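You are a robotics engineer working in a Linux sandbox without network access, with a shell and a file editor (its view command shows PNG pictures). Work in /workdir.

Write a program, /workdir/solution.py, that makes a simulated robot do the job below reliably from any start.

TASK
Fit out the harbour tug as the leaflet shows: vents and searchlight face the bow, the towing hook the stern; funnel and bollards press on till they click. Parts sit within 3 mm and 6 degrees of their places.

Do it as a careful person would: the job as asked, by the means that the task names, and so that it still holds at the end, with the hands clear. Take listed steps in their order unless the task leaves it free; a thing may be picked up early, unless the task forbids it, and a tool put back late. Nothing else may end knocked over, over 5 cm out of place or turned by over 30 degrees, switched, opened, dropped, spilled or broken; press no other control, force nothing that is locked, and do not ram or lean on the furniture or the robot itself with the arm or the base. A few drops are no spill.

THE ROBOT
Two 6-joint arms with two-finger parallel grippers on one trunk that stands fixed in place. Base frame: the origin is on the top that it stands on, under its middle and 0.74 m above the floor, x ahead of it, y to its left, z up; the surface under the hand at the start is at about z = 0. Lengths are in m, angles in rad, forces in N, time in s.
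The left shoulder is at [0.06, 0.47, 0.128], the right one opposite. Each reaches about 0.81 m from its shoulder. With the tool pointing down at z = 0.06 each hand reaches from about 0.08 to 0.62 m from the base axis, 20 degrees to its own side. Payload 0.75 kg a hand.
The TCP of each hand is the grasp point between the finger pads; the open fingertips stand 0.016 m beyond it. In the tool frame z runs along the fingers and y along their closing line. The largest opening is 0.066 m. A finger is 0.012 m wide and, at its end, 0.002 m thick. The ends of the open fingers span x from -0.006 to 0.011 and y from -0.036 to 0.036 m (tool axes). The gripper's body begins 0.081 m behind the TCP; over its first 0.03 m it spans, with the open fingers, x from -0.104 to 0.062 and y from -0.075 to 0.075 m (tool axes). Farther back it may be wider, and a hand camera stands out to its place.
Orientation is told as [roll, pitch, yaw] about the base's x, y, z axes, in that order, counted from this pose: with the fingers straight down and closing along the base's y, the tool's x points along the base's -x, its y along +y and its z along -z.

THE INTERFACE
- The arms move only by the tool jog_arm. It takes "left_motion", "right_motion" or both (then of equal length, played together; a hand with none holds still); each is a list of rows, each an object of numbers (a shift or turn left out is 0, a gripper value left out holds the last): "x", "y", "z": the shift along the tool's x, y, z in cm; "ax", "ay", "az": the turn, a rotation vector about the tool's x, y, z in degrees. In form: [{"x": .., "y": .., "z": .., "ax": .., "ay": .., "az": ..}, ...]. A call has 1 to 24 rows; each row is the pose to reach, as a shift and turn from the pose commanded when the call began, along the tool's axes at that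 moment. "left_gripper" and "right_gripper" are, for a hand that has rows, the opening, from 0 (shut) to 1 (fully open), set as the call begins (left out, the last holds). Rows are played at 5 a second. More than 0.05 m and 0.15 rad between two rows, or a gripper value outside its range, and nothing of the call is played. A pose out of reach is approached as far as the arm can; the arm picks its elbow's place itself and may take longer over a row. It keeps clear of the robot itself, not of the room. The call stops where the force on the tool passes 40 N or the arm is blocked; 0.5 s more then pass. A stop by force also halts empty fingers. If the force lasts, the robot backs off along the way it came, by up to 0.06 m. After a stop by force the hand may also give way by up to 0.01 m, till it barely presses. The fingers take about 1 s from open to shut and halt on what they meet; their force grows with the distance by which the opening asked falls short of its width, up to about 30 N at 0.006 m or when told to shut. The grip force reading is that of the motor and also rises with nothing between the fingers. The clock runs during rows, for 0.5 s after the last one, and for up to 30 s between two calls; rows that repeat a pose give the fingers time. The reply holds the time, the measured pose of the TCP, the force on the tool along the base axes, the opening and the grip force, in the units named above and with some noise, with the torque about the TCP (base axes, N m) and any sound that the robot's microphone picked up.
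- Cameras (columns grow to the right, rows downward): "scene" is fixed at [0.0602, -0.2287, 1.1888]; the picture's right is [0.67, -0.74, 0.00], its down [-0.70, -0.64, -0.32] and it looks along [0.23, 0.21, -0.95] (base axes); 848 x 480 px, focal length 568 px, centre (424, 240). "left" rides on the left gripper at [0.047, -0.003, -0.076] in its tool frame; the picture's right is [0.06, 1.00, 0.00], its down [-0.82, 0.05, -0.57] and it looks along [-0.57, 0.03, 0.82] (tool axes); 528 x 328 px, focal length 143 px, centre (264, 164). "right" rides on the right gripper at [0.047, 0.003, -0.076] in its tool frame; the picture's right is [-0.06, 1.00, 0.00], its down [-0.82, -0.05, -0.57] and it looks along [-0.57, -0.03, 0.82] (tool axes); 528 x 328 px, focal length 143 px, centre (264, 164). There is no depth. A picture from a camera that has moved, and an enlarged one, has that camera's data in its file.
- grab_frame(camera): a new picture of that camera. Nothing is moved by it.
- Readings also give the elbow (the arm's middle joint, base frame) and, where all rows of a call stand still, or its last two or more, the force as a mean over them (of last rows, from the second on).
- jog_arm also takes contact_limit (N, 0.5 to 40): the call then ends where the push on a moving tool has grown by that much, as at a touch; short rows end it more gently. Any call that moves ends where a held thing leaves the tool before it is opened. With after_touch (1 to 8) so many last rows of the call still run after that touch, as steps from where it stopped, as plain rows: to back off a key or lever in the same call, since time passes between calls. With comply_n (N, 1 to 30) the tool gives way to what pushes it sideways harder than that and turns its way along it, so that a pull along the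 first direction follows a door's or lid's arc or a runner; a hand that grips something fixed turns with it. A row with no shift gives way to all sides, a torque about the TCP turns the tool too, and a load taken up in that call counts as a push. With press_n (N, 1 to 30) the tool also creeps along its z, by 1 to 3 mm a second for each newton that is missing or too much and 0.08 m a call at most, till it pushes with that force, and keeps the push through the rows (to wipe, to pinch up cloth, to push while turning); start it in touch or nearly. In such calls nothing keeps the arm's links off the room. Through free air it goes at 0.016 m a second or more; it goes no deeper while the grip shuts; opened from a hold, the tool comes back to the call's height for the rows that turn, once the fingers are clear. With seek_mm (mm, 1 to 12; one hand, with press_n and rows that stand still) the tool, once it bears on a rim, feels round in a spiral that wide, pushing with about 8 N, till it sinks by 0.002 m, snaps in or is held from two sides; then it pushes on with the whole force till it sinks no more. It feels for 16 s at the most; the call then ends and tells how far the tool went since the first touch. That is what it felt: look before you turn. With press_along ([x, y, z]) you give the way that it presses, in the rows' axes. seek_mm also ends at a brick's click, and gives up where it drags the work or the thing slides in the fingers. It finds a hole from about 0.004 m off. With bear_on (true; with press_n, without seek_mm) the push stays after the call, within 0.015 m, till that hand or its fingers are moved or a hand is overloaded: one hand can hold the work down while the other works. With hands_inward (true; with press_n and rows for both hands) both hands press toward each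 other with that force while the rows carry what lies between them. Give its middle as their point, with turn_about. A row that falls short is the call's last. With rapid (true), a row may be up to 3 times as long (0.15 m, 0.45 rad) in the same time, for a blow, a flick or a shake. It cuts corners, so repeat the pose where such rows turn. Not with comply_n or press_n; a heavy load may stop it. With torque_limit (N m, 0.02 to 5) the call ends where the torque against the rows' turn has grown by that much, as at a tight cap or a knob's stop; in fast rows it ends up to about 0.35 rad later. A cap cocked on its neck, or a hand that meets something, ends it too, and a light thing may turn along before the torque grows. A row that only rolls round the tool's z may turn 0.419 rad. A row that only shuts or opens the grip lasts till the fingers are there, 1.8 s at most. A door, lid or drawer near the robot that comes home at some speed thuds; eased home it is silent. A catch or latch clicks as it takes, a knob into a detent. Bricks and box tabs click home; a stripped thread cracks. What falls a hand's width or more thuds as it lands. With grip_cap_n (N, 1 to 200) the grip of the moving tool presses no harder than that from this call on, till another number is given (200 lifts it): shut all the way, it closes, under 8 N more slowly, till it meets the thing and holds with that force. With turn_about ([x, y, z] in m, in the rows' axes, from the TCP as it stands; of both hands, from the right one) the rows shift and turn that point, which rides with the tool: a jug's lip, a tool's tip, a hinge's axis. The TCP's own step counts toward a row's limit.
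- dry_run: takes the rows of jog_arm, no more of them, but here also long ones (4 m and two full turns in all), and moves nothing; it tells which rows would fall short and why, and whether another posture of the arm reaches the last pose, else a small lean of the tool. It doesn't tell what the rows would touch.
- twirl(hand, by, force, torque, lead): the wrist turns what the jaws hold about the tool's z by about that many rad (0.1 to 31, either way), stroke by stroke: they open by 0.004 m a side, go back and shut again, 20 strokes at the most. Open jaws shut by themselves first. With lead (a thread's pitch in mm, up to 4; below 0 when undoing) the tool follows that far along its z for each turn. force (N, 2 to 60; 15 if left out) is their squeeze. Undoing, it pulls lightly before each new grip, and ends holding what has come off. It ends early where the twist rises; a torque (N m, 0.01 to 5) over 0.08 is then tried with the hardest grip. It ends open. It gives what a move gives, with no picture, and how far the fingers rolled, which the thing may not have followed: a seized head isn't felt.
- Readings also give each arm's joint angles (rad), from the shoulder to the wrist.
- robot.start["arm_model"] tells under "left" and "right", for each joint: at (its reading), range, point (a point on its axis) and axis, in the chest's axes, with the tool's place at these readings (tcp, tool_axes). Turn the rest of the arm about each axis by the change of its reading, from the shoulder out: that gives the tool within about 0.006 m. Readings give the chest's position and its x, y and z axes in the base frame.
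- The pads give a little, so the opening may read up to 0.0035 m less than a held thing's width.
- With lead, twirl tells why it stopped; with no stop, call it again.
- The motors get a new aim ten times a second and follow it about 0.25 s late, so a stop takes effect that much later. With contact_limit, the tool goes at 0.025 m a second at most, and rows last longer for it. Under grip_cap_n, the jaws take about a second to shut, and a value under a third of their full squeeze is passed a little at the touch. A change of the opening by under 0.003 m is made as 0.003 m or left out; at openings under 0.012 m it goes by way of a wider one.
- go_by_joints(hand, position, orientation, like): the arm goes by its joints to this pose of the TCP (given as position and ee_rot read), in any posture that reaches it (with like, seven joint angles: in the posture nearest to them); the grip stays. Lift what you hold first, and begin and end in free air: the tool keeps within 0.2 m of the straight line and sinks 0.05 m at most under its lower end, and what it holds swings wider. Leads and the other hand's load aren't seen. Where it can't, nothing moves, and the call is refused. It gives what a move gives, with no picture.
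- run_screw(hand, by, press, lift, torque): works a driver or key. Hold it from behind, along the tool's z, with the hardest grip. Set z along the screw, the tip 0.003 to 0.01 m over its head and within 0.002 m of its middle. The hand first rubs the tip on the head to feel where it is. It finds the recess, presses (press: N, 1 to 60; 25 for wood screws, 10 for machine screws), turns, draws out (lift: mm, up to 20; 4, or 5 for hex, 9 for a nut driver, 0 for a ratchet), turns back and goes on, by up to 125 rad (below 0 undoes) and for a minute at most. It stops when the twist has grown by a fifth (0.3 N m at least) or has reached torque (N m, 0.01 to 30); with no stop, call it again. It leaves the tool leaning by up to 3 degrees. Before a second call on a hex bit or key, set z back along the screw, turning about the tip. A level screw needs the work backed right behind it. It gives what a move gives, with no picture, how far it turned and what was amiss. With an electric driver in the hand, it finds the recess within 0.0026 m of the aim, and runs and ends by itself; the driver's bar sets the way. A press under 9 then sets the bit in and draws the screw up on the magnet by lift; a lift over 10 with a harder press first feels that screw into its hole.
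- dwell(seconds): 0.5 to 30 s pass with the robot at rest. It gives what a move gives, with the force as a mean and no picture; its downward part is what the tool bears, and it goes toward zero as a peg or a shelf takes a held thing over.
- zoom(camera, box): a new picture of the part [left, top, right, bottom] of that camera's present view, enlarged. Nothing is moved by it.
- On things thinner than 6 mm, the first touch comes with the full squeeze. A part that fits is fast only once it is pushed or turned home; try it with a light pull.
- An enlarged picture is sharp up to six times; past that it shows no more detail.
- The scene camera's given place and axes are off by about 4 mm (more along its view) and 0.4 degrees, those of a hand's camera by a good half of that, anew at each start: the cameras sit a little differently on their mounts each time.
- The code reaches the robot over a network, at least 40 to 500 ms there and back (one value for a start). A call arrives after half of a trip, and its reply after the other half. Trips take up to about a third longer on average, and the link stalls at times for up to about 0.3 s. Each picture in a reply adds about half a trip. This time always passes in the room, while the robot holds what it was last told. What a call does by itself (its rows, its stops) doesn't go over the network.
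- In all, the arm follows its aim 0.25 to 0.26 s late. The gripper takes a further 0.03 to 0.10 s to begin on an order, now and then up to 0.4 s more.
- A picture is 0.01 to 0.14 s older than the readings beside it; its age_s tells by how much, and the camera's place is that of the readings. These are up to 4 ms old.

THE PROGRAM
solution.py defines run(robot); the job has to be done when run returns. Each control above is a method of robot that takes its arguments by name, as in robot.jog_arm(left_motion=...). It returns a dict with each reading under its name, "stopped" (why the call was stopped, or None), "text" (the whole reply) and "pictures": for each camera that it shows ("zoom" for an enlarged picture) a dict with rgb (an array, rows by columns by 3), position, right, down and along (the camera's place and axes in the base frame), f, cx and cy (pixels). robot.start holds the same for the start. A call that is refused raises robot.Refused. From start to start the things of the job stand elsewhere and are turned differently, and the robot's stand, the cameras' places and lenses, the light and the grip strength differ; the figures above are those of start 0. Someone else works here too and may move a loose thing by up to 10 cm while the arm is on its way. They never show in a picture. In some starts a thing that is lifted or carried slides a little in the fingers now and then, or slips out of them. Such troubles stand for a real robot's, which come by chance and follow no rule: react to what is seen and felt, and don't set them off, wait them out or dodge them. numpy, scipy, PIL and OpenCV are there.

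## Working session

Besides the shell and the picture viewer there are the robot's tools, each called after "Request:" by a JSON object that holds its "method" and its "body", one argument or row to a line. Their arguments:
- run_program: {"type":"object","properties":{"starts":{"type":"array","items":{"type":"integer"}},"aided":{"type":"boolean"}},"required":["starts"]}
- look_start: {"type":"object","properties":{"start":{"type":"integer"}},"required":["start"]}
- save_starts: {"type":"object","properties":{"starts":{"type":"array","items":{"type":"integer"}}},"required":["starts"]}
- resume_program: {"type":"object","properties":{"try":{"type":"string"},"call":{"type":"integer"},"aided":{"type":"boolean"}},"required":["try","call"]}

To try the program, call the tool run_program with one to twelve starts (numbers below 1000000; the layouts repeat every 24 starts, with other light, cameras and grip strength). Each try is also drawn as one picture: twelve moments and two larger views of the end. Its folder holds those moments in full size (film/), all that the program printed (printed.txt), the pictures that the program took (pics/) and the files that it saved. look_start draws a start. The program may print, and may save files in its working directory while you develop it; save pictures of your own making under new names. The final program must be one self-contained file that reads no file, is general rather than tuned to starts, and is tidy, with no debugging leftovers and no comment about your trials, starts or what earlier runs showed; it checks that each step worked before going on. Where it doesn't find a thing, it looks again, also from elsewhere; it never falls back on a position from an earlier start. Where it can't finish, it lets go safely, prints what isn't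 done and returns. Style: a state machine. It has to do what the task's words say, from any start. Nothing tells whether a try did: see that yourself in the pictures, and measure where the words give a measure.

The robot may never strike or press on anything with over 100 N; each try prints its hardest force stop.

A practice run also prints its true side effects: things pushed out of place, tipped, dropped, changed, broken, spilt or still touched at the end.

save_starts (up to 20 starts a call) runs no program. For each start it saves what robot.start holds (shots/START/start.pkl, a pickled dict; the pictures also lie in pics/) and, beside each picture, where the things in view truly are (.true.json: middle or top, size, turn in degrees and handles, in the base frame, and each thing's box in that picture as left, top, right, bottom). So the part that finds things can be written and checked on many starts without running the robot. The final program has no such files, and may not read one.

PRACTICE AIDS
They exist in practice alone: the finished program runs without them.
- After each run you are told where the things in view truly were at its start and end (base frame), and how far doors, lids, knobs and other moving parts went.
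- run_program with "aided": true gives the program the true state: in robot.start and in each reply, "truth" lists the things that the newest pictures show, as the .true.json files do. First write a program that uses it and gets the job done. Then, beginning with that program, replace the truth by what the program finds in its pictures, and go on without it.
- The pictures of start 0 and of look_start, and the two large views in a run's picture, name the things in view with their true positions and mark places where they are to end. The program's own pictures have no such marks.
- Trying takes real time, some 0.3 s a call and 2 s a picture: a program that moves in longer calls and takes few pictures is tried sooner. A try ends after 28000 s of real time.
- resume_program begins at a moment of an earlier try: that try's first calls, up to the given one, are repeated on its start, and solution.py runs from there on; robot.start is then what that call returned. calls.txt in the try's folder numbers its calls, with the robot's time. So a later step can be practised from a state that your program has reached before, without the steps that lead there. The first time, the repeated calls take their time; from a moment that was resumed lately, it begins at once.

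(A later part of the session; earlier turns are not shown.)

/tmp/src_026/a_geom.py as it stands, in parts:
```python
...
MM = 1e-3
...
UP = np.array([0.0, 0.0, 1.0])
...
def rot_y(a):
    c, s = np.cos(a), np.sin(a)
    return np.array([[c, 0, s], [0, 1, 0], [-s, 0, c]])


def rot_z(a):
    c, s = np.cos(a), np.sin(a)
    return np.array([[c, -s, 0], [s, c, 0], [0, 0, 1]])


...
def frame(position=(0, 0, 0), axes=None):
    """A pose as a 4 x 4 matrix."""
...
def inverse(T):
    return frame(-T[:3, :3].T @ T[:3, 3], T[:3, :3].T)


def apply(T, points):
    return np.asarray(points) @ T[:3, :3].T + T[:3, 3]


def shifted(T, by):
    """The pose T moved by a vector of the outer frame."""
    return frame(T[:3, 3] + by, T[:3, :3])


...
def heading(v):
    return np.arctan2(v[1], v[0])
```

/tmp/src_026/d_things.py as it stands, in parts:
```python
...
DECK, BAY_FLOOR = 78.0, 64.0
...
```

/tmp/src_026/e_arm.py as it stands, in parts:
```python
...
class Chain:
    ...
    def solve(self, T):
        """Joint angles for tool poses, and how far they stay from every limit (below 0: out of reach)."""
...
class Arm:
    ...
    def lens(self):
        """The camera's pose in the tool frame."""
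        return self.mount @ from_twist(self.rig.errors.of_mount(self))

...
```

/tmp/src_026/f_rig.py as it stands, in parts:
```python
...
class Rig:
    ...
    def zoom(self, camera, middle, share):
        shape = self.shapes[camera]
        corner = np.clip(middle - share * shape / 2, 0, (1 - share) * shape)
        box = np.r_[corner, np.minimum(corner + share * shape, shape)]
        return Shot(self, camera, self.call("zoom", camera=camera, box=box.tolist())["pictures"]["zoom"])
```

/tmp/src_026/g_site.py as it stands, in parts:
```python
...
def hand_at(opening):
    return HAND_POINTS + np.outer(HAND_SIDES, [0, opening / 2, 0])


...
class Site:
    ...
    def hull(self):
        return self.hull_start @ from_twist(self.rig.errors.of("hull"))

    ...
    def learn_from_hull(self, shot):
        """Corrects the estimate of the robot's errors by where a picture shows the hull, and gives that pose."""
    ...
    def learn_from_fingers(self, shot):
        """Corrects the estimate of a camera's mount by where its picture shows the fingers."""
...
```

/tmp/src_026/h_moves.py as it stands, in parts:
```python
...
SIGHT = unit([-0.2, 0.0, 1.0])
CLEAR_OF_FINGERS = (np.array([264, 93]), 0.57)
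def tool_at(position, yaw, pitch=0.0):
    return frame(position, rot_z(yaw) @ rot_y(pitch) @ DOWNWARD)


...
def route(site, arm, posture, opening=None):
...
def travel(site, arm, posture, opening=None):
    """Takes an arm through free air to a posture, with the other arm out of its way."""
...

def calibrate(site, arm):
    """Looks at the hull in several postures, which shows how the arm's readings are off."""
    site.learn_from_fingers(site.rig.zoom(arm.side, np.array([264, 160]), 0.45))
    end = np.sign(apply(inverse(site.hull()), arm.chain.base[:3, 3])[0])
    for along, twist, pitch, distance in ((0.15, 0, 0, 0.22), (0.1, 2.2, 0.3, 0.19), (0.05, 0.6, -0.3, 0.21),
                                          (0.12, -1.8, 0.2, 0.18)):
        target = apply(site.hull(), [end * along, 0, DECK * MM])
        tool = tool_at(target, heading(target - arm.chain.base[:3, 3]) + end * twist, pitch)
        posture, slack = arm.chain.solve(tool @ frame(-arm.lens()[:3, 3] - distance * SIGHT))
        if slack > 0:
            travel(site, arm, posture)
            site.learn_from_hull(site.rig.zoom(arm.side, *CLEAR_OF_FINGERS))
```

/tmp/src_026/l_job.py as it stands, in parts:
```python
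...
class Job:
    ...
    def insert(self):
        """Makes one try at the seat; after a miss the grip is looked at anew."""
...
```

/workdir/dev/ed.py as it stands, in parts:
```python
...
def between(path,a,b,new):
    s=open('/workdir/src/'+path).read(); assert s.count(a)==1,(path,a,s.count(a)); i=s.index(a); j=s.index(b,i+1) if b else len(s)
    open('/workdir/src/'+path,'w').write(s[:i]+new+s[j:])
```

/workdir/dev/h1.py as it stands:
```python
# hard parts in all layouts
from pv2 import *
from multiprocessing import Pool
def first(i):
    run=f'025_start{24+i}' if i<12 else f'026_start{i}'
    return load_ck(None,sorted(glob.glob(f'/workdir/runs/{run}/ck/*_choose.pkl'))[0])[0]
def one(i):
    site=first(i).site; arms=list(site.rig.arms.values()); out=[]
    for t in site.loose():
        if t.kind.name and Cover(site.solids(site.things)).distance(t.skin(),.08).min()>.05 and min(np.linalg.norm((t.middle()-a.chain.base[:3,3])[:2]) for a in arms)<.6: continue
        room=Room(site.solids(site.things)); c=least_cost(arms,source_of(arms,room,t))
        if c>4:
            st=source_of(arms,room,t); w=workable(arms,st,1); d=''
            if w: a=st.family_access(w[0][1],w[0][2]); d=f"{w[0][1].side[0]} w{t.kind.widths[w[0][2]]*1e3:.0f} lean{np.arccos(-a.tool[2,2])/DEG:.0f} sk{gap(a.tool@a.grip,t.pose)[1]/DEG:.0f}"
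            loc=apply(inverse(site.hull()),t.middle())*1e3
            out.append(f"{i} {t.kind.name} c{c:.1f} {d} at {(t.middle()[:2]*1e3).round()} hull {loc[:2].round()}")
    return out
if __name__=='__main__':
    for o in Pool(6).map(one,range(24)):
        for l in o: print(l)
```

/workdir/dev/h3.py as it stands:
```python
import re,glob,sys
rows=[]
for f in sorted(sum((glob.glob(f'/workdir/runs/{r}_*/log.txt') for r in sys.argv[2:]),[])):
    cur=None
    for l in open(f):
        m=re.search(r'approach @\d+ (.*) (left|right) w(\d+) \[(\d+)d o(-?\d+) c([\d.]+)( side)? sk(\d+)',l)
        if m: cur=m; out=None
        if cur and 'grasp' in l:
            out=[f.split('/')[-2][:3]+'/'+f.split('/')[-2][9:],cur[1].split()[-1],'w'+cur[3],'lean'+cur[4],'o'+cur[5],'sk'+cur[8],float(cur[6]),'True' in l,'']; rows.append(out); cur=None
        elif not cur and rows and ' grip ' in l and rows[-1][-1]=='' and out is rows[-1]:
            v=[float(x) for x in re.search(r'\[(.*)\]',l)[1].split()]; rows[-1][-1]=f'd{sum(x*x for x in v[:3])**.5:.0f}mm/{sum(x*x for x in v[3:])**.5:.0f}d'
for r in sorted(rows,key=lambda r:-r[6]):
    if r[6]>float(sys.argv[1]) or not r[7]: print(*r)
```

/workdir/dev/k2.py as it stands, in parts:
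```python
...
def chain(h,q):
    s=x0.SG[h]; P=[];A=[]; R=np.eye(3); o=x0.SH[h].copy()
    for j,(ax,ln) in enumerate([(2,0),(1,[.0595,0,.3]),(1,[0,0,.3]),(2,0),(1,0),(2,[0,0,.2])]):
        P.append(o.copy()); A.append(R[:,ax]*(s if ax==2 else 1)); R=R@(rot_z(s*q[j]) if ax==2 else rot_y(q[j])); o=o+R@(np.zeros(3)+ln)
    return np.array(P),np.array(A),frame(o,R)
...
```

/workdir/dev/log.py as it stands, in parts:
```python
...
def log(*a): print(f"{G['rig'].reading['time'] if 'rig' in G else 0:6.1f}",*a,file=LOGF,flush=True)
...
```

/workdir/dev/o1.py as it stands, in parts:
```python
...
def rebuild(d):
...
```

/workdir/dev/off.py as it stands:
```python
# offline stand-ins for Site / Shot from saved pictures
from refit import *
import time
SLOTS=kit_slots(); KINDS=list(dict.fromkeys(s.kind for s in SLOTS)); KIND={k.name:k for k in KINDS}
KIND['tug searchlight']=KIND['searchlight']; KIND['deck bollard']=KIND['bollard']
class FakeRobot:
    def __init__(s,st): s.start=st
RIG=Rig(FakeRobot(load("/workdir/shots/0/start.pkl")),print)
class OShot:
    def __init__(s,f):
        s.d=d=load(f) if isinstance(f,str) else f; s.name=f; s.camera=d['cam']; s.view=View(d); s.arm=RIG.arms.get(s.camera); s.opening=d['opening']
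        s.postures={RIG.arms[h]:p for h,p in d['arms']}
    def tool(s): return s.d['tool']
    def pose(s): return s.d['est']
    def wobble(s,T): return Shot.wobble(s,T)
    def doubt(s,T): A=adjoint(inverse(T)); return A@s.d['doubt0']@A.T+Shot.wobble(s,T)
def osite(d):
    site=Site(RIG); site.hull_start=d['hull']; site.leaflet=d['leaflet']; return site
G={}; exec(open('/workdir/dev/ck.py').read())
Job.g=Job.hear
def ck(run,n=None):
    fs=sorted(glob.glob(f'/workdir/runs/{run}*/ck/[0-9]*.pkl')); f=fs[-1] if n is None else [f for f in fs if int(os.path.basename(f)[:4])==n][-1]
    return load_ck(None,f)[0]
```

View /workdir/t1.png

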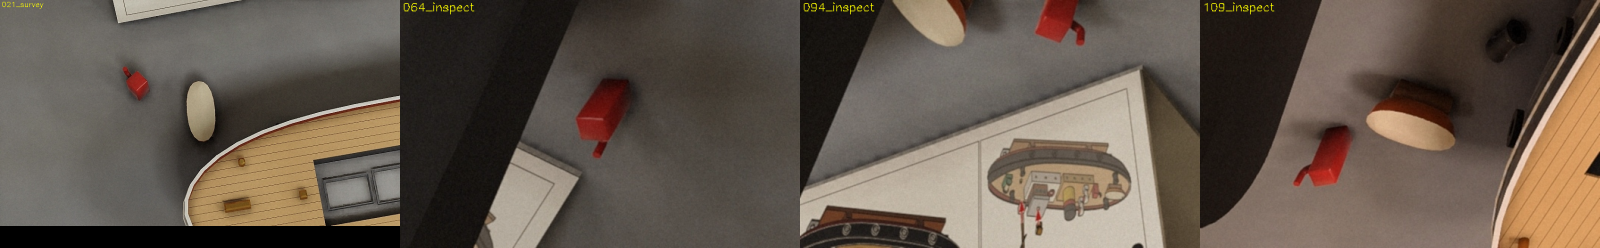

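```bash
cd /workdir; sed -n 1,12p runs/026_start13/log.txt | cut -c1-150; grep "hull" runs/026_start13/log.txt | sed -n 9,30p | cut -c1-150; for d in runs/02[56]_*; do echo -n "$(basename $d):$(awk '/ survey/{exit} /hull surprise/{n++} /not fitted/{m++} END{print n+0"/"m+0}' $d/log.txt) "; done
```

```text
   0.0 wake @0
   4.8 find_hull @4
   4.8 measure @5
   8.3    #6 hull surprise [ 0.3 -4.7 -0.9 -1.1  0.  -3.4] rest [ 0.4  0.3 -0.1 -0.  -0.  -0. ]
  12.5    #7 hull surprise [-1.1 -0.1 -1.  -0.2 -0.   0.1] rest [-0.1 -0.  -0.2 -0.1  0.   0. ]
  15.7    #8 hull surprise [-0.1  0.3 -0.1 -0.   0.1 -0. ] rest [-0.   0.1 -0.1  0.   0.  -0. ]
  20.3    #9 hull surprise [ 0.8 -0.2  0.2  0.1 -0.1 -0.1] rest [ 0.2 -0.   0.1  0.  -0.  -0. ]
  22.9 survey @18
  22.9    #11 found engine casing [124. 118.  23.] up1.0 sh1.00 False
  22.9    #11 found bollard [199.   3.   7.] up0.0 sh1.00 False
  22.9    #12 found deckhouse [ 426. -499.   25.] up1.0 sh1.00 False
  22.9    #12 found mast [ 533. -403.   65.] up1.0 sh0.64 False
 177.6    #133 hull surprise [-0.  -0.1 -0.1 -0.  -0.  -0. ] rest [-0.  -0.1 -0.1 -0.  -0.  -0. ]
 200.4    #138 hull surprise [ 0.3  0.1  0.  -0.1 -0.1  0. ] rest [ 0.2  0.   0.  -0.1 -0.1  0. ]
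 209.5    #140 hull surprise [ 0.1  0.1 -0.1 -0.1 -0.  -0. ] rest [ 0.1  0.  -0.1 -0.  -0.  -0. ]
 225.4    #144 hull surprise [ 0.1 -0.1  0.3 -0.1  0.1 -0. ] rest [ 0.  -0.1  0.3 -0.1  0.  -0. ]
 233.6    #146 hull surprise [ 0.   0.1 -0.  -0.1  0.   0. ] rest [ 0.  0. -0. -0.  0.  0.]
 235.8    #148 hull surprise [0.  0.1 0.5 0.2 0.  0.1] rest [0.  0.1 0.2 0.1 0.  0. ]
 237.2    #150 hull surprise [-0.1  0.2  0.1  0.1 -0.  -0. ] rest [-0.   0.2  0.   0.1 -0.  -0. ]
 237.2    #152 hull surprise [ 0.5  0.4  0.2  0.1 -0.1 -0.1] rest [ 0.4  0.3  0.1  0.1 -0.  -0.1]
 237.2    #154 hull surprise [ 0.4  0.3  0.1  0.1 -0.1 -0.1] rest [ 0.3  0.3  0.1  0.1 -0.  -0. ]
 459.3    #245 hull surprise [-0.4 -0.7 -0.3 -0.2  0.1  0. ] rest [-0.3 -0.6 -0.1 -0.2  0.   0. ]
 469.8    #247 hull surprise [ 0.3  0.   0.2 -0.1 -0.   0. ] rest [ 0.2  0.   0.2 -0.1 -0.   0. ]
 493.2    #251 hull surprise [ 0.1 -0.1  0.6 -0.  -0.  -0. ] rest [ 0.1 -0.1  0.6 -0.  -0.  -0. ]
 502.8    #253 hull surprise [ 0.  -0.  -0.1 -0.   0.   0. ] rest [ 0.  -0.  -0.1 -0.   0.   0. ]
 510.1    #255 hull surprise [ 6.8  6.7  5.8 -2.1  2.4 -0.5] rest [-0.2 -0.4  0.8 -0.1 -0.1 -0. ]
 517.1    #257 hull surprise [-0.2 -0.1 -0.1  0.   0.  -0.1] rest [-0.1 -0.1 -0.   0.   0.  -0. ]
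 569.5    #264 hull surprise [ 2.1  2.7 -1.2  0.4  0.5  0.9] rest [-0.2 -0.1  0.1  0.   0.  -0.1]
 580.3    #266 hull surprise [-0.1  0.3 -0.4  0.1  0.2 -0. ] rest [-0.2  0.  -0.   0.   0.  -0. ]
 582.6    #268 hull surprise [-0.4 -0.5  1.  -0.2  0.4 -0.1] rest [-0.3 -0.1  0.3 -0.1  0.1 -0.1]
 595.4    #269 hull surprise [-0.2 -0.2  0.7 -0.   0.1 -0. ] rest [-0.2 -0.1  0.4 -0.   0.1 -0. ]
 666.5    #276 hull surprise [ 1.2  0.2  1.  -0.5  0.2 -0. ] rest [ 0.2 -0.1  0.1 -0.1  0.   0. ]
 675.8    #278 hull surprise [ 0.1 -0.4  0.1 -0.1  0.1 -0. ] rest [ 0.1 -0.3  0.  -0.1  0.1  0. ]
 678.8    #280 hull surprise [-0.9  0.1 -0.2 -0.   0.1 -0.2] rest [-0.4 -0.1  0.  -0.   0.1 -0.1]
025_start24:8/0 025_start25:8/0 025_start26:8/0 025_start27:8/0 025_start28:8/0 025_start29:8/0 025_start30:8/0 025_start31:8/0 025_start32:8/0 025_start33:8/0 025_start34:8/0 025_start35:8/0 026_start12:8/0 026_start13:4/0 026_start14:8/0 026_start15:8/0 026_start16:8/0 026_start17:8/0 026_start18:8/0 026_start19:8/0 026_start20:8/0 026_start21:8/0 026_start22:8/0 026_start23:6/0 
```

```bash
cd /workdir; sed -n 1,44p src/f_rig.py; O=1 C=4 W=400 python3 dev/show.py 026_start13 3 4 5 6 7 8 9 10
```

```text
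# ---------------------------------------------------------------- the robot and what it gets wrong

SAGGING = [1, 2, 4]


class Errors:
    """A running estimate of the joints' offsets and sag, the cameras' mounts and the hull's place."""

    BLOCKS = {"left": slice(0, 21), "right": slice(21, 42), "scene": slice(42, 48), "hull": slice(48, 54)}

    def __init__(self, arms):
        self.arms = arms
        joints = [0.02, 0.012, 0.015, 0.04, 0.025, 0.045]
        arm = np.r_[joints, 0.001, 0.002, 0.004, 3 * MM, 3 * MM, 2 * MM, 0.003, 0.003, 0.001, [2.3 * MM] * 3, [0.2 * DEG] * 3]
        scene = np.r_[4 * MM, 4 * MM, 8 * MM, [0.45 * DEG] * 3]
        hull = np.r_[30 * MM, 30 * MM, 0.3 * MM, 0.03 * DEG, 0.03 * DEG, 4 * DEG]
        self.values, self.cov = np.zeros(54), np.diag(np.r_[arm, arm, scene, hull] ** 2)

    def of(self, name):
        return self.values[self.BLOCKS[name]]

    def of_joints(self, arm, q):
        values = self.of(arm.side)
        return values[:6] + arm.chain.weight(q) * (values[6:9] @ np.eye(6)[SAGGING])

    def of_mount(self, arm):
        return self.of(arm.side)[15:]

    def learn(self, reach, doubt, twist, left):
        """Takes in a fit: reach tells how the errors move the fitted pose, doubt and left its covariances."""
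        gain = self.cov @ reach.T @ np.linalg.inv(doubt)
        self.values = self.values + gain @ twist
        self.cov = self.cov - gain @ (doubt - left) @ gain.T
        for side, arm in self.arms.items():
            arm.chain.base = arm.motors.base @ from_twist(self.of(side)[9:15])


class Shot:
    """A picture, with what the arm read when it was taken."""

    def __init__(self, rig, camera, picture):
        self.rig, self.camera, self.picture, self.view = rig, camera, picture, View(picture)
        self.arm = rig.arms.get(camera)
```

View /workdir/t1.png

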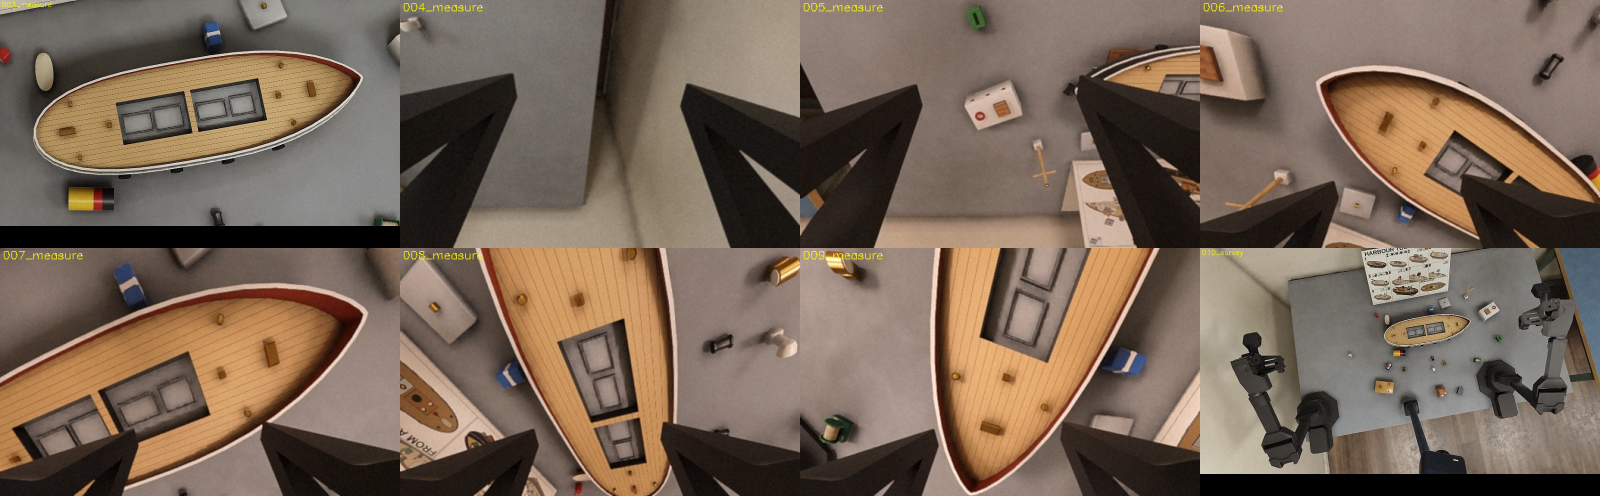

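```bash
cd /workdir
python3 dev/h3.py 3 024 025 026 | grep -E "lifeboat|False" | head -30; python3 - <<'EOF'
import glob,re,numpy as np
rows=[]
for f in sorted(glob.glob('/workdir/runs/02[56]_*/log.txt')):
    L=open(f).read().split('\n')
    for i,l in enumerate(L):
        if re.search(r' pick @',l):
            mv=[]
            for m in L[i+1:i+9]:
                if 'grasp' in m or 'EVENT' in m: break
                if ' move ' in m: mv.append([float(x) for x in re.search(r'\[(.*?)\]',m)[1].split()][:3])
            if len(mv)>2: rows.append((f.split('/')[-2],l.split()[0],mv))
z=np.array([r[2][2][2] for r in rows]); n=np.array([np.linalg.norm(r[2][2]) for r in rows]); print(len(z),np.percentile(z,[0,5,50,95,99,100]),np.percentile(n,[50,95,99]))
for r,a in zip(rows,n):
    if a>3.5: print(r)
EOF
```

```text
026/19 lifeboat w26 lean11 o23 sk30 12.4 True d1mm/13d
024/4 bollard w12 lean45 o6 sk0 7.9 False 
025/32 bollard w12 lean17 o22 sk20 6.6 False 
026/19 lifeboat w25 lean23 o14 sk22 6.3 False 
024/1 receiver w28 lean32 o18 sk23 5.6 False 
026/21 mast w7 lean15 o14 sk0 0.8 False 
024/2 weight w26 lean0 o14 sk0 0.0 False 
025/31 lifeboat w25 lean0 o14 sk0 0.0 False 
575 [-12.2    -1.3     0.      1.23    2.926  10.4  ] [1.00498756 2.53497173 7.23377559]
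('025_start24', '598.4', [[-0.6, -1.0, 0.4], [-0.8, -0.6, -0.4], [0.4, 4.3, 2.9], [0.8, 4.2, 2.8], [1.4, 3.8, 2.9], [-1.0, -4.0, -1.9]])
('025_start26', '443.4', [[-1.9, 0.3, 0.0], [3.6, 1.2, 0.2], [-1.2, 3.2, 3.2], [-3.4, 0.7, -1.1], [-3.7, 1.5, -0.7]])
('025_start29', '117.4', [[0.8, -2.2, -9.9], [-0.5, -0.9, -12.6], [-0.0, -2.8, -9.8], [0.1, -2.8, -9.3], [0.2, -2.5, -8.2]])
('025_start30', '197.0', [[-2.4, -1.7, -16.5], [-0.5, 1.7, -13.0], [1.0, 1.6, -8.7], [0.7, 1.2, -9.2], [0.8, 1.2, -9.3]])
('025_start31', '687.4', [[-0.5, 3.1, -13.6], [1.6, 1.5, -13.9], [3.6, -0.1, -10.8], [3.1, -1.2, -10.6], [3.0, -1.3, -10.6]])
('025_start31', '706.7', [[3.4, -2.2, -11.0], [0.8, 0.2, -13.0], [1.8, -0.6, -12.0], [2.5, -3.0, -10.4], [3.7, -0.9, -9.6]])
('025_start32', '122.3', [[1.1, -3.1, -8.6], [2.8, -3.9, -7.2], [3.4, -4.0, -1.2], [2.1, -2.5, -5.0], [3.5, -3.0, -0.7]])
('025_start32', '732.5', [[0.5, -0.3, 1.2], [1.3, 2.0, -7.6], [1.7, -0.2, 5.7], [0.8, 0.6, 3.1], [0.6, 0.5, 2.1], [1.0, -0.7, 1.2]])
('025_start32', '753.4', [[0.3, -0.2, -1.8], [-1.5, 1.7, -5.7], [2.7, 2.6, 1.2], [2.7, 2.6, 1.3], [2.6, 2.6, 1.3]])
('025_start32', '914.2', [[2.5, -0.2, -16.5], [3.0, -0.3, -18.0], [4.5, 2.9, -12.2], [4.8, 3.2, -15.0], [4.8, 3.4, -15.1]])
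('025_start33', '783.0', [[0.6, 0.5, 0.0], [-1.1, 0.6, -1.3], [2.2, -2.1, 4.8], [2.0, -2.2, 4.5], [1.1, -1.0, 4.6]])
('026_start13', '125.8', [[1.6, -0.7, 1.3], [0.7, -1.0, 0.6], [-2.2, -1.1, -2.5], [-0.5, 2.0, -0.6], [-0.1, 0.6, -0.1]])
('026_start13', '274.1', [[-0.6, -0.6, -1.3], [2.2, 2.0, 1.6], [2.4, 4.1, -3.4], [2.7, 3.9, -0.7], [3.0, 3.3, 0.9]])
('026_start18', '554.4', [[0.4, 0.1, 1.1], [-0.8, -1.1, -0.1], [4.7, 4.1, 2.3], [4.8, 4.1, 2.3], [5.0, 4.0, 2.2]])
('026_start20', '332.8', [[0.3, -0.0, -0.3], [-0.9, -0.4, -1.0], [-0.4, -0.4, 10.4], [-0.5, -0.7, 11.0]])
('026_start21', '1137.2', [[1.0, 0.5, 0.5], [1.3, -0.4, 0.5], [-1.4, -0.9, 3.4], [-0.5, -1.3, 0.7]])
('026_start22', '609.5', [[1.2, -0.2, -0.0], [0.1, -0.2, -3.9], [1.4, -1.3, 3.0], [2.6, -0.2, 3.3], [2.2, -0.5, 3.0]])
```

```bash
cd /workdir; sed -n 95,244p src/e_arm.py
```

```text
                  (5, 0.9, T[..., :3, 3] - 0.11 * T[..., :3, 2] - 0.01 * T[..., :3, 0]))
        return sum((np.arange(6) <= last) * (np.cross(centre[..., None, :] - places, -9.81 * mass * UP) * axes).sum(-1)
                   for last, mass, centre in masses)


class Arm:
    """Moves one arm along true joint angles, allowing for its offsets, its sag and its friction."""

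    def __init__(self, rig, side):
        self.rig, self.side = rig, side
        start = rig.robot.start
        self.motors, self.chain = (Chain(start["arm_model"][side], start["chest position"]) for _ in range(2))
        self.mount = inverse(self.told_pose()) @ camera_pose(start["pictures"][side])
        self.aim = self.told_pose()
        doubt = np.tile([1.0, 0.6, 1.0, 0.3], (6, 1))
        doubt[3:, 1] = 3.0
        self.habits = np.r_[USUAL_LEAD.ravel(), np.zeros(3)]
        self.habits_cov = np.diag(np.r_[1e-3 * doubt.ravel(), [STRAY] * 3] ** 2)
        self.load, self.shunned = None, []
        self.adrift = self.aim_guessed = True

    def told_pose(self):
        reading = self.rig.reading
        axes = Rotation.from_euler("xyz", reading[self.side + "_ee_rot"]).as_matrix() @ DOWNWARD
        return frame(reading[self.side + "_position"], axes)

    def told_joints(self):
        return self.motors.solve(self.told_pose())[0]

    def joints(self):
        q = self.told_joints()
        return q + self.rig.errors.of_joints(self, q)

    def pose(self):
        return self.chain.pose(self.joints())

    def lens(self):
        """The camera's pose in the tool frame."""
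        return self.mount @ from_twist(self.rig.errors.of_mount(self))

    def opening(self):
        return self.rig.reading[self.side + "_grip_width"]

    def pushes_down(self):
        return self.rig.reading[self.side + "_force"][2]

    def lead_terms(self, q, sense):
        weight = self.chain.weight(q)
        return np.stack([np.ones_like(weight), weight, sense, sense * np.abs(weight)], -1)

    def forget_stray(self, kept):
        scale = np.r_[np.ones(24), [kept] * 3]
        self.habits = scale * self.habits
        self.habits_cov = np.outer(scale, scale) * self.habits_cov + np.diag(1 - scale ** 2) * STRAY ** 2

    def learn_habits(self, sense, stuck):
        """Learns how the joints trail their aims, from those that turned or stuck as a move through free air ended."""
        q = self.told_joints()
        terms, lead = self.lead_terms(q, sense), self.motors.solve(self.aim)[0] - q
        yields = np.linalg.inv(self.motors.jacobian(q))[:, :3]
        for j in np.nonzero(sense)[0]:
            row = np.r_[np.outer(np.eye(6)[j], terms[j]).ravel(), -yields[j]]
            pull = self.habits_cov @ row
            doubt, miss = row @ pull + 0.0025 ** 2, lead[j] - row @ self.habits
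            if miss ** 2 < 14 * doubt and (not stuck[j] or miss * sense[j] > 0):
                self.habits = self.habits + pull * miss / doubt
                self.habits_cov = self.habits_cov - np.outer(pull, pull) / doubt

    def take_up(self):
        """Gives the arm a known aim, a little above where it stands, if the robot finds a way there."""
        self.adrift, here = False, self.told_pose()
        for aim in (shifted(here, 0.02 * UP), here):
            try:
                self.rig.call("go_by_joints", hand=self.side, position=aim[:3, 3].tolist(),
                              orientation=Rotation.from_matrix(aim[:3, :3] @ DOWNWARD).as_euler("xyz").tolist(),
                              like=self.rig.reading[self.side + "_joint angles"])
            except Trouble:
                continue
            self.aim, self.aim_guessed = aim, False
            return

    def play(self, aims, opening=None, **options):
        """Sends poses to the motors as rows; tells why the arm was stopped, if it was."""
        if opening is not None:
            options[self.side + "_gripper"] = float(np.clip(opening / FULL_OPENING, 0, 1))
        while len(aims):
            rows, last = [], self.aim
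            for aim in aims[:24]:
                twist = to_twist(inverse(self.aim) @ aim)
                if rows and np.linalg.norm(twist[3:]) > 2.6:
                    break
                rows.append(dict(zip(("x", "y", "z", "ax", "ay", "az"), np.r_[twist[:3] * 100, twist[3:] / DEG].tolist())))
                last = aim
            reading = self.rig.call("jog_arm", **{self.side + "_motion": rows}, **options)
            self.aim, aims = last, aims[len(rows):]
            if reading["stopped"] or "out of reach" in reading["text"]:
                for arm in self.rig.arms.values():
                    arm.aim, arm.adrift, arm.aim_guessed = arm.told_pose(), True, True
                return reading["stopped"] or "the arm fell short"
        return None

    def follow(self, path, pace=0.04, push=None, opening=None, rest=0, **options):
        """Goes along true joint angles at pace m a row; push is a force to bear on something with at the end."""
        if self.adrift:
            raise Trouble("the arm was stopped")
        here, path = self.told_joints(), np.atleast_2d(path)
        path = np.r_[[here], path - self.rig.errors.of_joints(self, path)]
        sense = np.clip(np.diff(path, axis=0) / 0.0015, -1, 1)
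        for k in range(1, len(sense)):
            sense[k] = np.where(np.abs(sense[k]) < 1, np.clip(sense[k - 1] + 2 * sense[k], -1, 1), sense[k])
        self.forget_stray(STRAY_KEPT ** (1 + len(sense) / 6))
        aims = path[1:] + (self.lead_terms(path[1:], sense) * self.habits[:24].reshape(6, 4)).sum(-1)
        if push is not None:
            aims[-1] += self.chain.jacobian(path[-1])[:3].T @ push / JOINT_STIFFNESS
        aims = np.r_[[self.motors.solve(shifted(self.aim, self.habits[24:]))[0]], aims]
        fine = np.concatenate([np.linspace(a, b, int(np.abs(b - a).max() / 0.02) + 2)[1:] for a, b in zip(aims, aims[1:])])
        fine = np.r_[aims[:1], fine]
        poses = self.motors.pose(fine)
        turn = Rotation.from_matrix(np.swapaxes(poses[:-1, :3, :3], 1, 2) @ poses[1:, :3, :3]).magnitude()
        shift = np.linalg.norm(np.diff(poses[:, :3, 3], axis=0), axis=1)
        length = np.r_[0, np.cumsum(np.maximum(shift / pace, turn / min(0.14, 8 * pace)) + 1e-9)]
        marks = np.linspace(0, length[-1], int(np.ceil(length[-1])) + 1)[1:]
        rows = self.motors.pose(np.array([np.interp(marks, length, joint) for joint in fine.T]).T)
        rows[:, :3, 3] -= self.habits[24:]
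        stopped = self.play(list(rows) + [rows[-1]] * rest, opening, **options)
        if not self.adrift and push is None and not options:
            turned, least = (self.told_joints() - here, 0.0015) if len(path) < 6 else (path[-1] - path[-4], 0.015)
            stuck = (np.abs(turned) <= least) & (np.abs(path[-1] - here) > 0.002) & (len(path) < 6)
            self.learn_habits(np.where(stuck, np.sign(path[-1] - here), np.sign(turned) * (np.abs(turned) > least)), stuck)
        return stopped

    def straight(self, start, end):
        """Joint angles along a straight line between two tool poses, or None where it leaves the reach."""
        shift, turn = gap(start, end)
        shares = np.linspace(0, 1, int(max(shift / 0.012, turn / 0.08)) + 2)[1:]
        path, slack = self.chain.solve(np.array([blend(start, end, share) for share in shares]))
        jumps = np.abs(np.diff(np.r_[[self.chain.solve(start)[0]], path], axis=0)).max()
        return path if slack.min() > -0.03 and jumps < 0.6 else None

    def slide(self, target, pace=0.02, **options):
        """Takes the tool straight to a pose."""
        path = self.straight(self.pose(), target)
        if path is None:
            raise Trouble("the way leaves the arm's reach")
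        return self.follow(path, pace, **options)

    def set_fingers(self, opening, force=200):
        for _ in range(3):
            if not self.play([self.aim] * (3 + int(abs(opening - self.opening()) / 0.012)), opening, grip_cap_n=force):
                break
```

```bash
cd /workdir; cat > /tmp/e1.py <<'EOF'
import sys; sys.path.insert(0,'/workdir/dev')
from ed import *
# calibration postures that lean in from the arm's side where the hull is far
between('src/h_moves.py','def calibrate(site, arm):',None,'') if False else None
s=open('/workdir/src/h_moves.py').read()
i=s.index('def calibrate(site, arm):')
s=s[:i]+'''def calibrate(site, arm):
    """Looks at the hull in several postures, aslant where it is far off; that shows how the arm's readings are off."""
    site.learn_from_fingers(site.rig.zoom(arm.side, np.array([264, 160]), 0.45))
    end = np.sign(apply(inverse(site.hull()), arm.chain.base[:3, 3])[0])
    for along, twist, pitch, distance in ((0.15, 0, 0, 0.22), (0.1, 2.2, 0.3, 0.19), (0.05, 0.6, -0.3, 0.21),
                                          (0.12, -1.8, 0.2, 0.18)):
        target = apply(site.hull(), [end * along, 0, DECK * MM])
        for lean in (0.0, 0.2, 0.4, 0.6, 0.8):
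            slant = frame(target, rot_z(heading(target - arm.chain.base[:3, 3])) @ rot_y(-lean))
            back = frame(-arm.lens()[:3, 3] - distance / np.cos(lean) * SIGHT)
            posture, slack = arm.chain.solve(slant @ tool_at(0 * UP, end * twist, pitch) @ back)
            if slack > 0 and route(site, arm, posture) is not None:
                travel(site, arm, posture)
                site.learn_from_hull(site.rig.zoom(arm.side, *CLEAR_OF_FINGERS))
                break
'''
open('/workdir/src/h_moves.py','w').write(s)
EOF
cat dev/ed.py; python3 /tmp/e1.py; cat > dev/o5.py <<'EOF'
from h1 import *
for i in range(24):
    site=first(i).site; site.things=[]; out=[]
    for dy in (0,-.05,.05):
      h0=site.hull_start.copy(); site.hull_start=shifted(h0,np.array([.02*(dy!=0),dy,0]))
      if dy==0 or i in(13,23,0,5):
       for arm in site.rig.arms.values():
        end = np.sign(apply(inverse(site.hull()), arm.chain.base[:3, 3])[0]); o=''
        for along, twist, pitch, distance in ((0.15, 0, 0, 0.22), (0.1, 2.2, 0.3, 0.19), (0.05, 0.6, -0.3, 0.21),(0.12, -1.8, 0.2, 0.18)):
            target = apply(site.hull(), [end * along, 0, DECK * MM])
            for lean in (0.0, 0.2, 0.4, 0.6, 0.8):
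                slant = frame(target, rot_z(heading(target - arm.chain.base[:3, 3])) @ rot_y(-lean))
                tool=slant @ tool_at(0 * UP, end * twist, pitch) @ frame(-arm.lens()[:3, 3] - distance / np.cos(lean) * SIGHT)
                posture, slack = arm.chain.solve(tool)
                if slack>0: o+=f' {lean}:{apply(tool,hand_at(.066))[:,2].min()*1e3:.0f}'; break
            else: o+=' NONE'
        out.append(o)
      site.hull_start=h0
    if i in (13,23,0,5) or any('0.2' in o or '0.4' in o for o in out): print(i,(site.hull()[:2,3]*1e3).round(),'|'.join(out))
print(np.array([first(i).site.hull()[:2,3]*1e3 for i in range(24)]).round().T)
EOF
python3 dev/o5.py
```

```text
def sub(path,*pairs):
    s=open('/workdir/src/'+path).read()
    for old,new in pairs:
        assert s.count(old)==1,(path,old,s.count(old))
        s=s.replace(old,new)
    open('/workdir/src/'+path,'w').write(s)
def between(path,a,b,new):
    s=open('/workdir/src/'+path).read(); assert s.count(a)==1,(path,a,s.count(a)); i=s.index(a); j=s.index(b,i+1) if b else len(s)
    open('/workdir/src/'+path,'w').write(s[:i]+new+s[j:])
0 [370.  54.]  0.0:205 0.0:169 0.0:189 0.0:162| 0.0:203 0.0:165 0.0:188 0.0:159| 0.0:205 0.0:169 0.0:189 0.0:162| 0.0:203 0.0:165 0.0:188 0.0:159| 0.0:205 0.0:169 0.0:189 0.0:162| 0.2:204 0.0:165 0.2:180 0.2:152
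5 [320. -43.]  0.0:200 0.0:163 0.0:184 0.0:157| 0.0:206 0.0:169 0.0:190 0.0:162| 0.0:200 0.0:163 0.0:184 0.0:157| 0.0:206 0.0:169 0.0:190 0.0:162| 0.0:200 0.0:163 0.0:184 0.0:157| 0.0:206 0.0:169 0.0:190 0.0:162
13 [ 369. -138.]  0.2:208 0.2:164 0.2:182 0.2:158| 0.0:203 0.0:165 0.0:187 0.0:159| 0.4:210 0.2:164 0.4:174 0.4:155| 0.0:203 0.0:165 0.0:187 0.0:159| 0.2:208 0.0:171 0.0:191 0.0:164| 0.0:203 0.0:165 0.0:187 0.0:159
23 [369. 107.]  0.0:205 0.0:168 0.0:189 0.0:162| 0.2:199 0.0:161 0.2:175 0.0:154| 0.0:205 0.0:168 0.0:189 0.0:162| 0.0:198 0.0:161 0.0:183 0.0:154| 0.0:205 0.0:168 0.0:189 0.0:162| 0.2:199 0.2:154 0.2:175 0.2:147
[[ 370.  371.  374.  370.  370.  320.  318.  271.  366.  368.  271.  317.  365.  369.  370.  315.  318.  328.  370.  373.  370.  370.  370.  369.]
 [  54.   59.   60.   59.  -39.  -43.    5.   58.   11.    9.    8.  -92.  -39. -138.  -38.    4.  -44.    9.   57.  -41.   58.   56.   10.  107.]]
```

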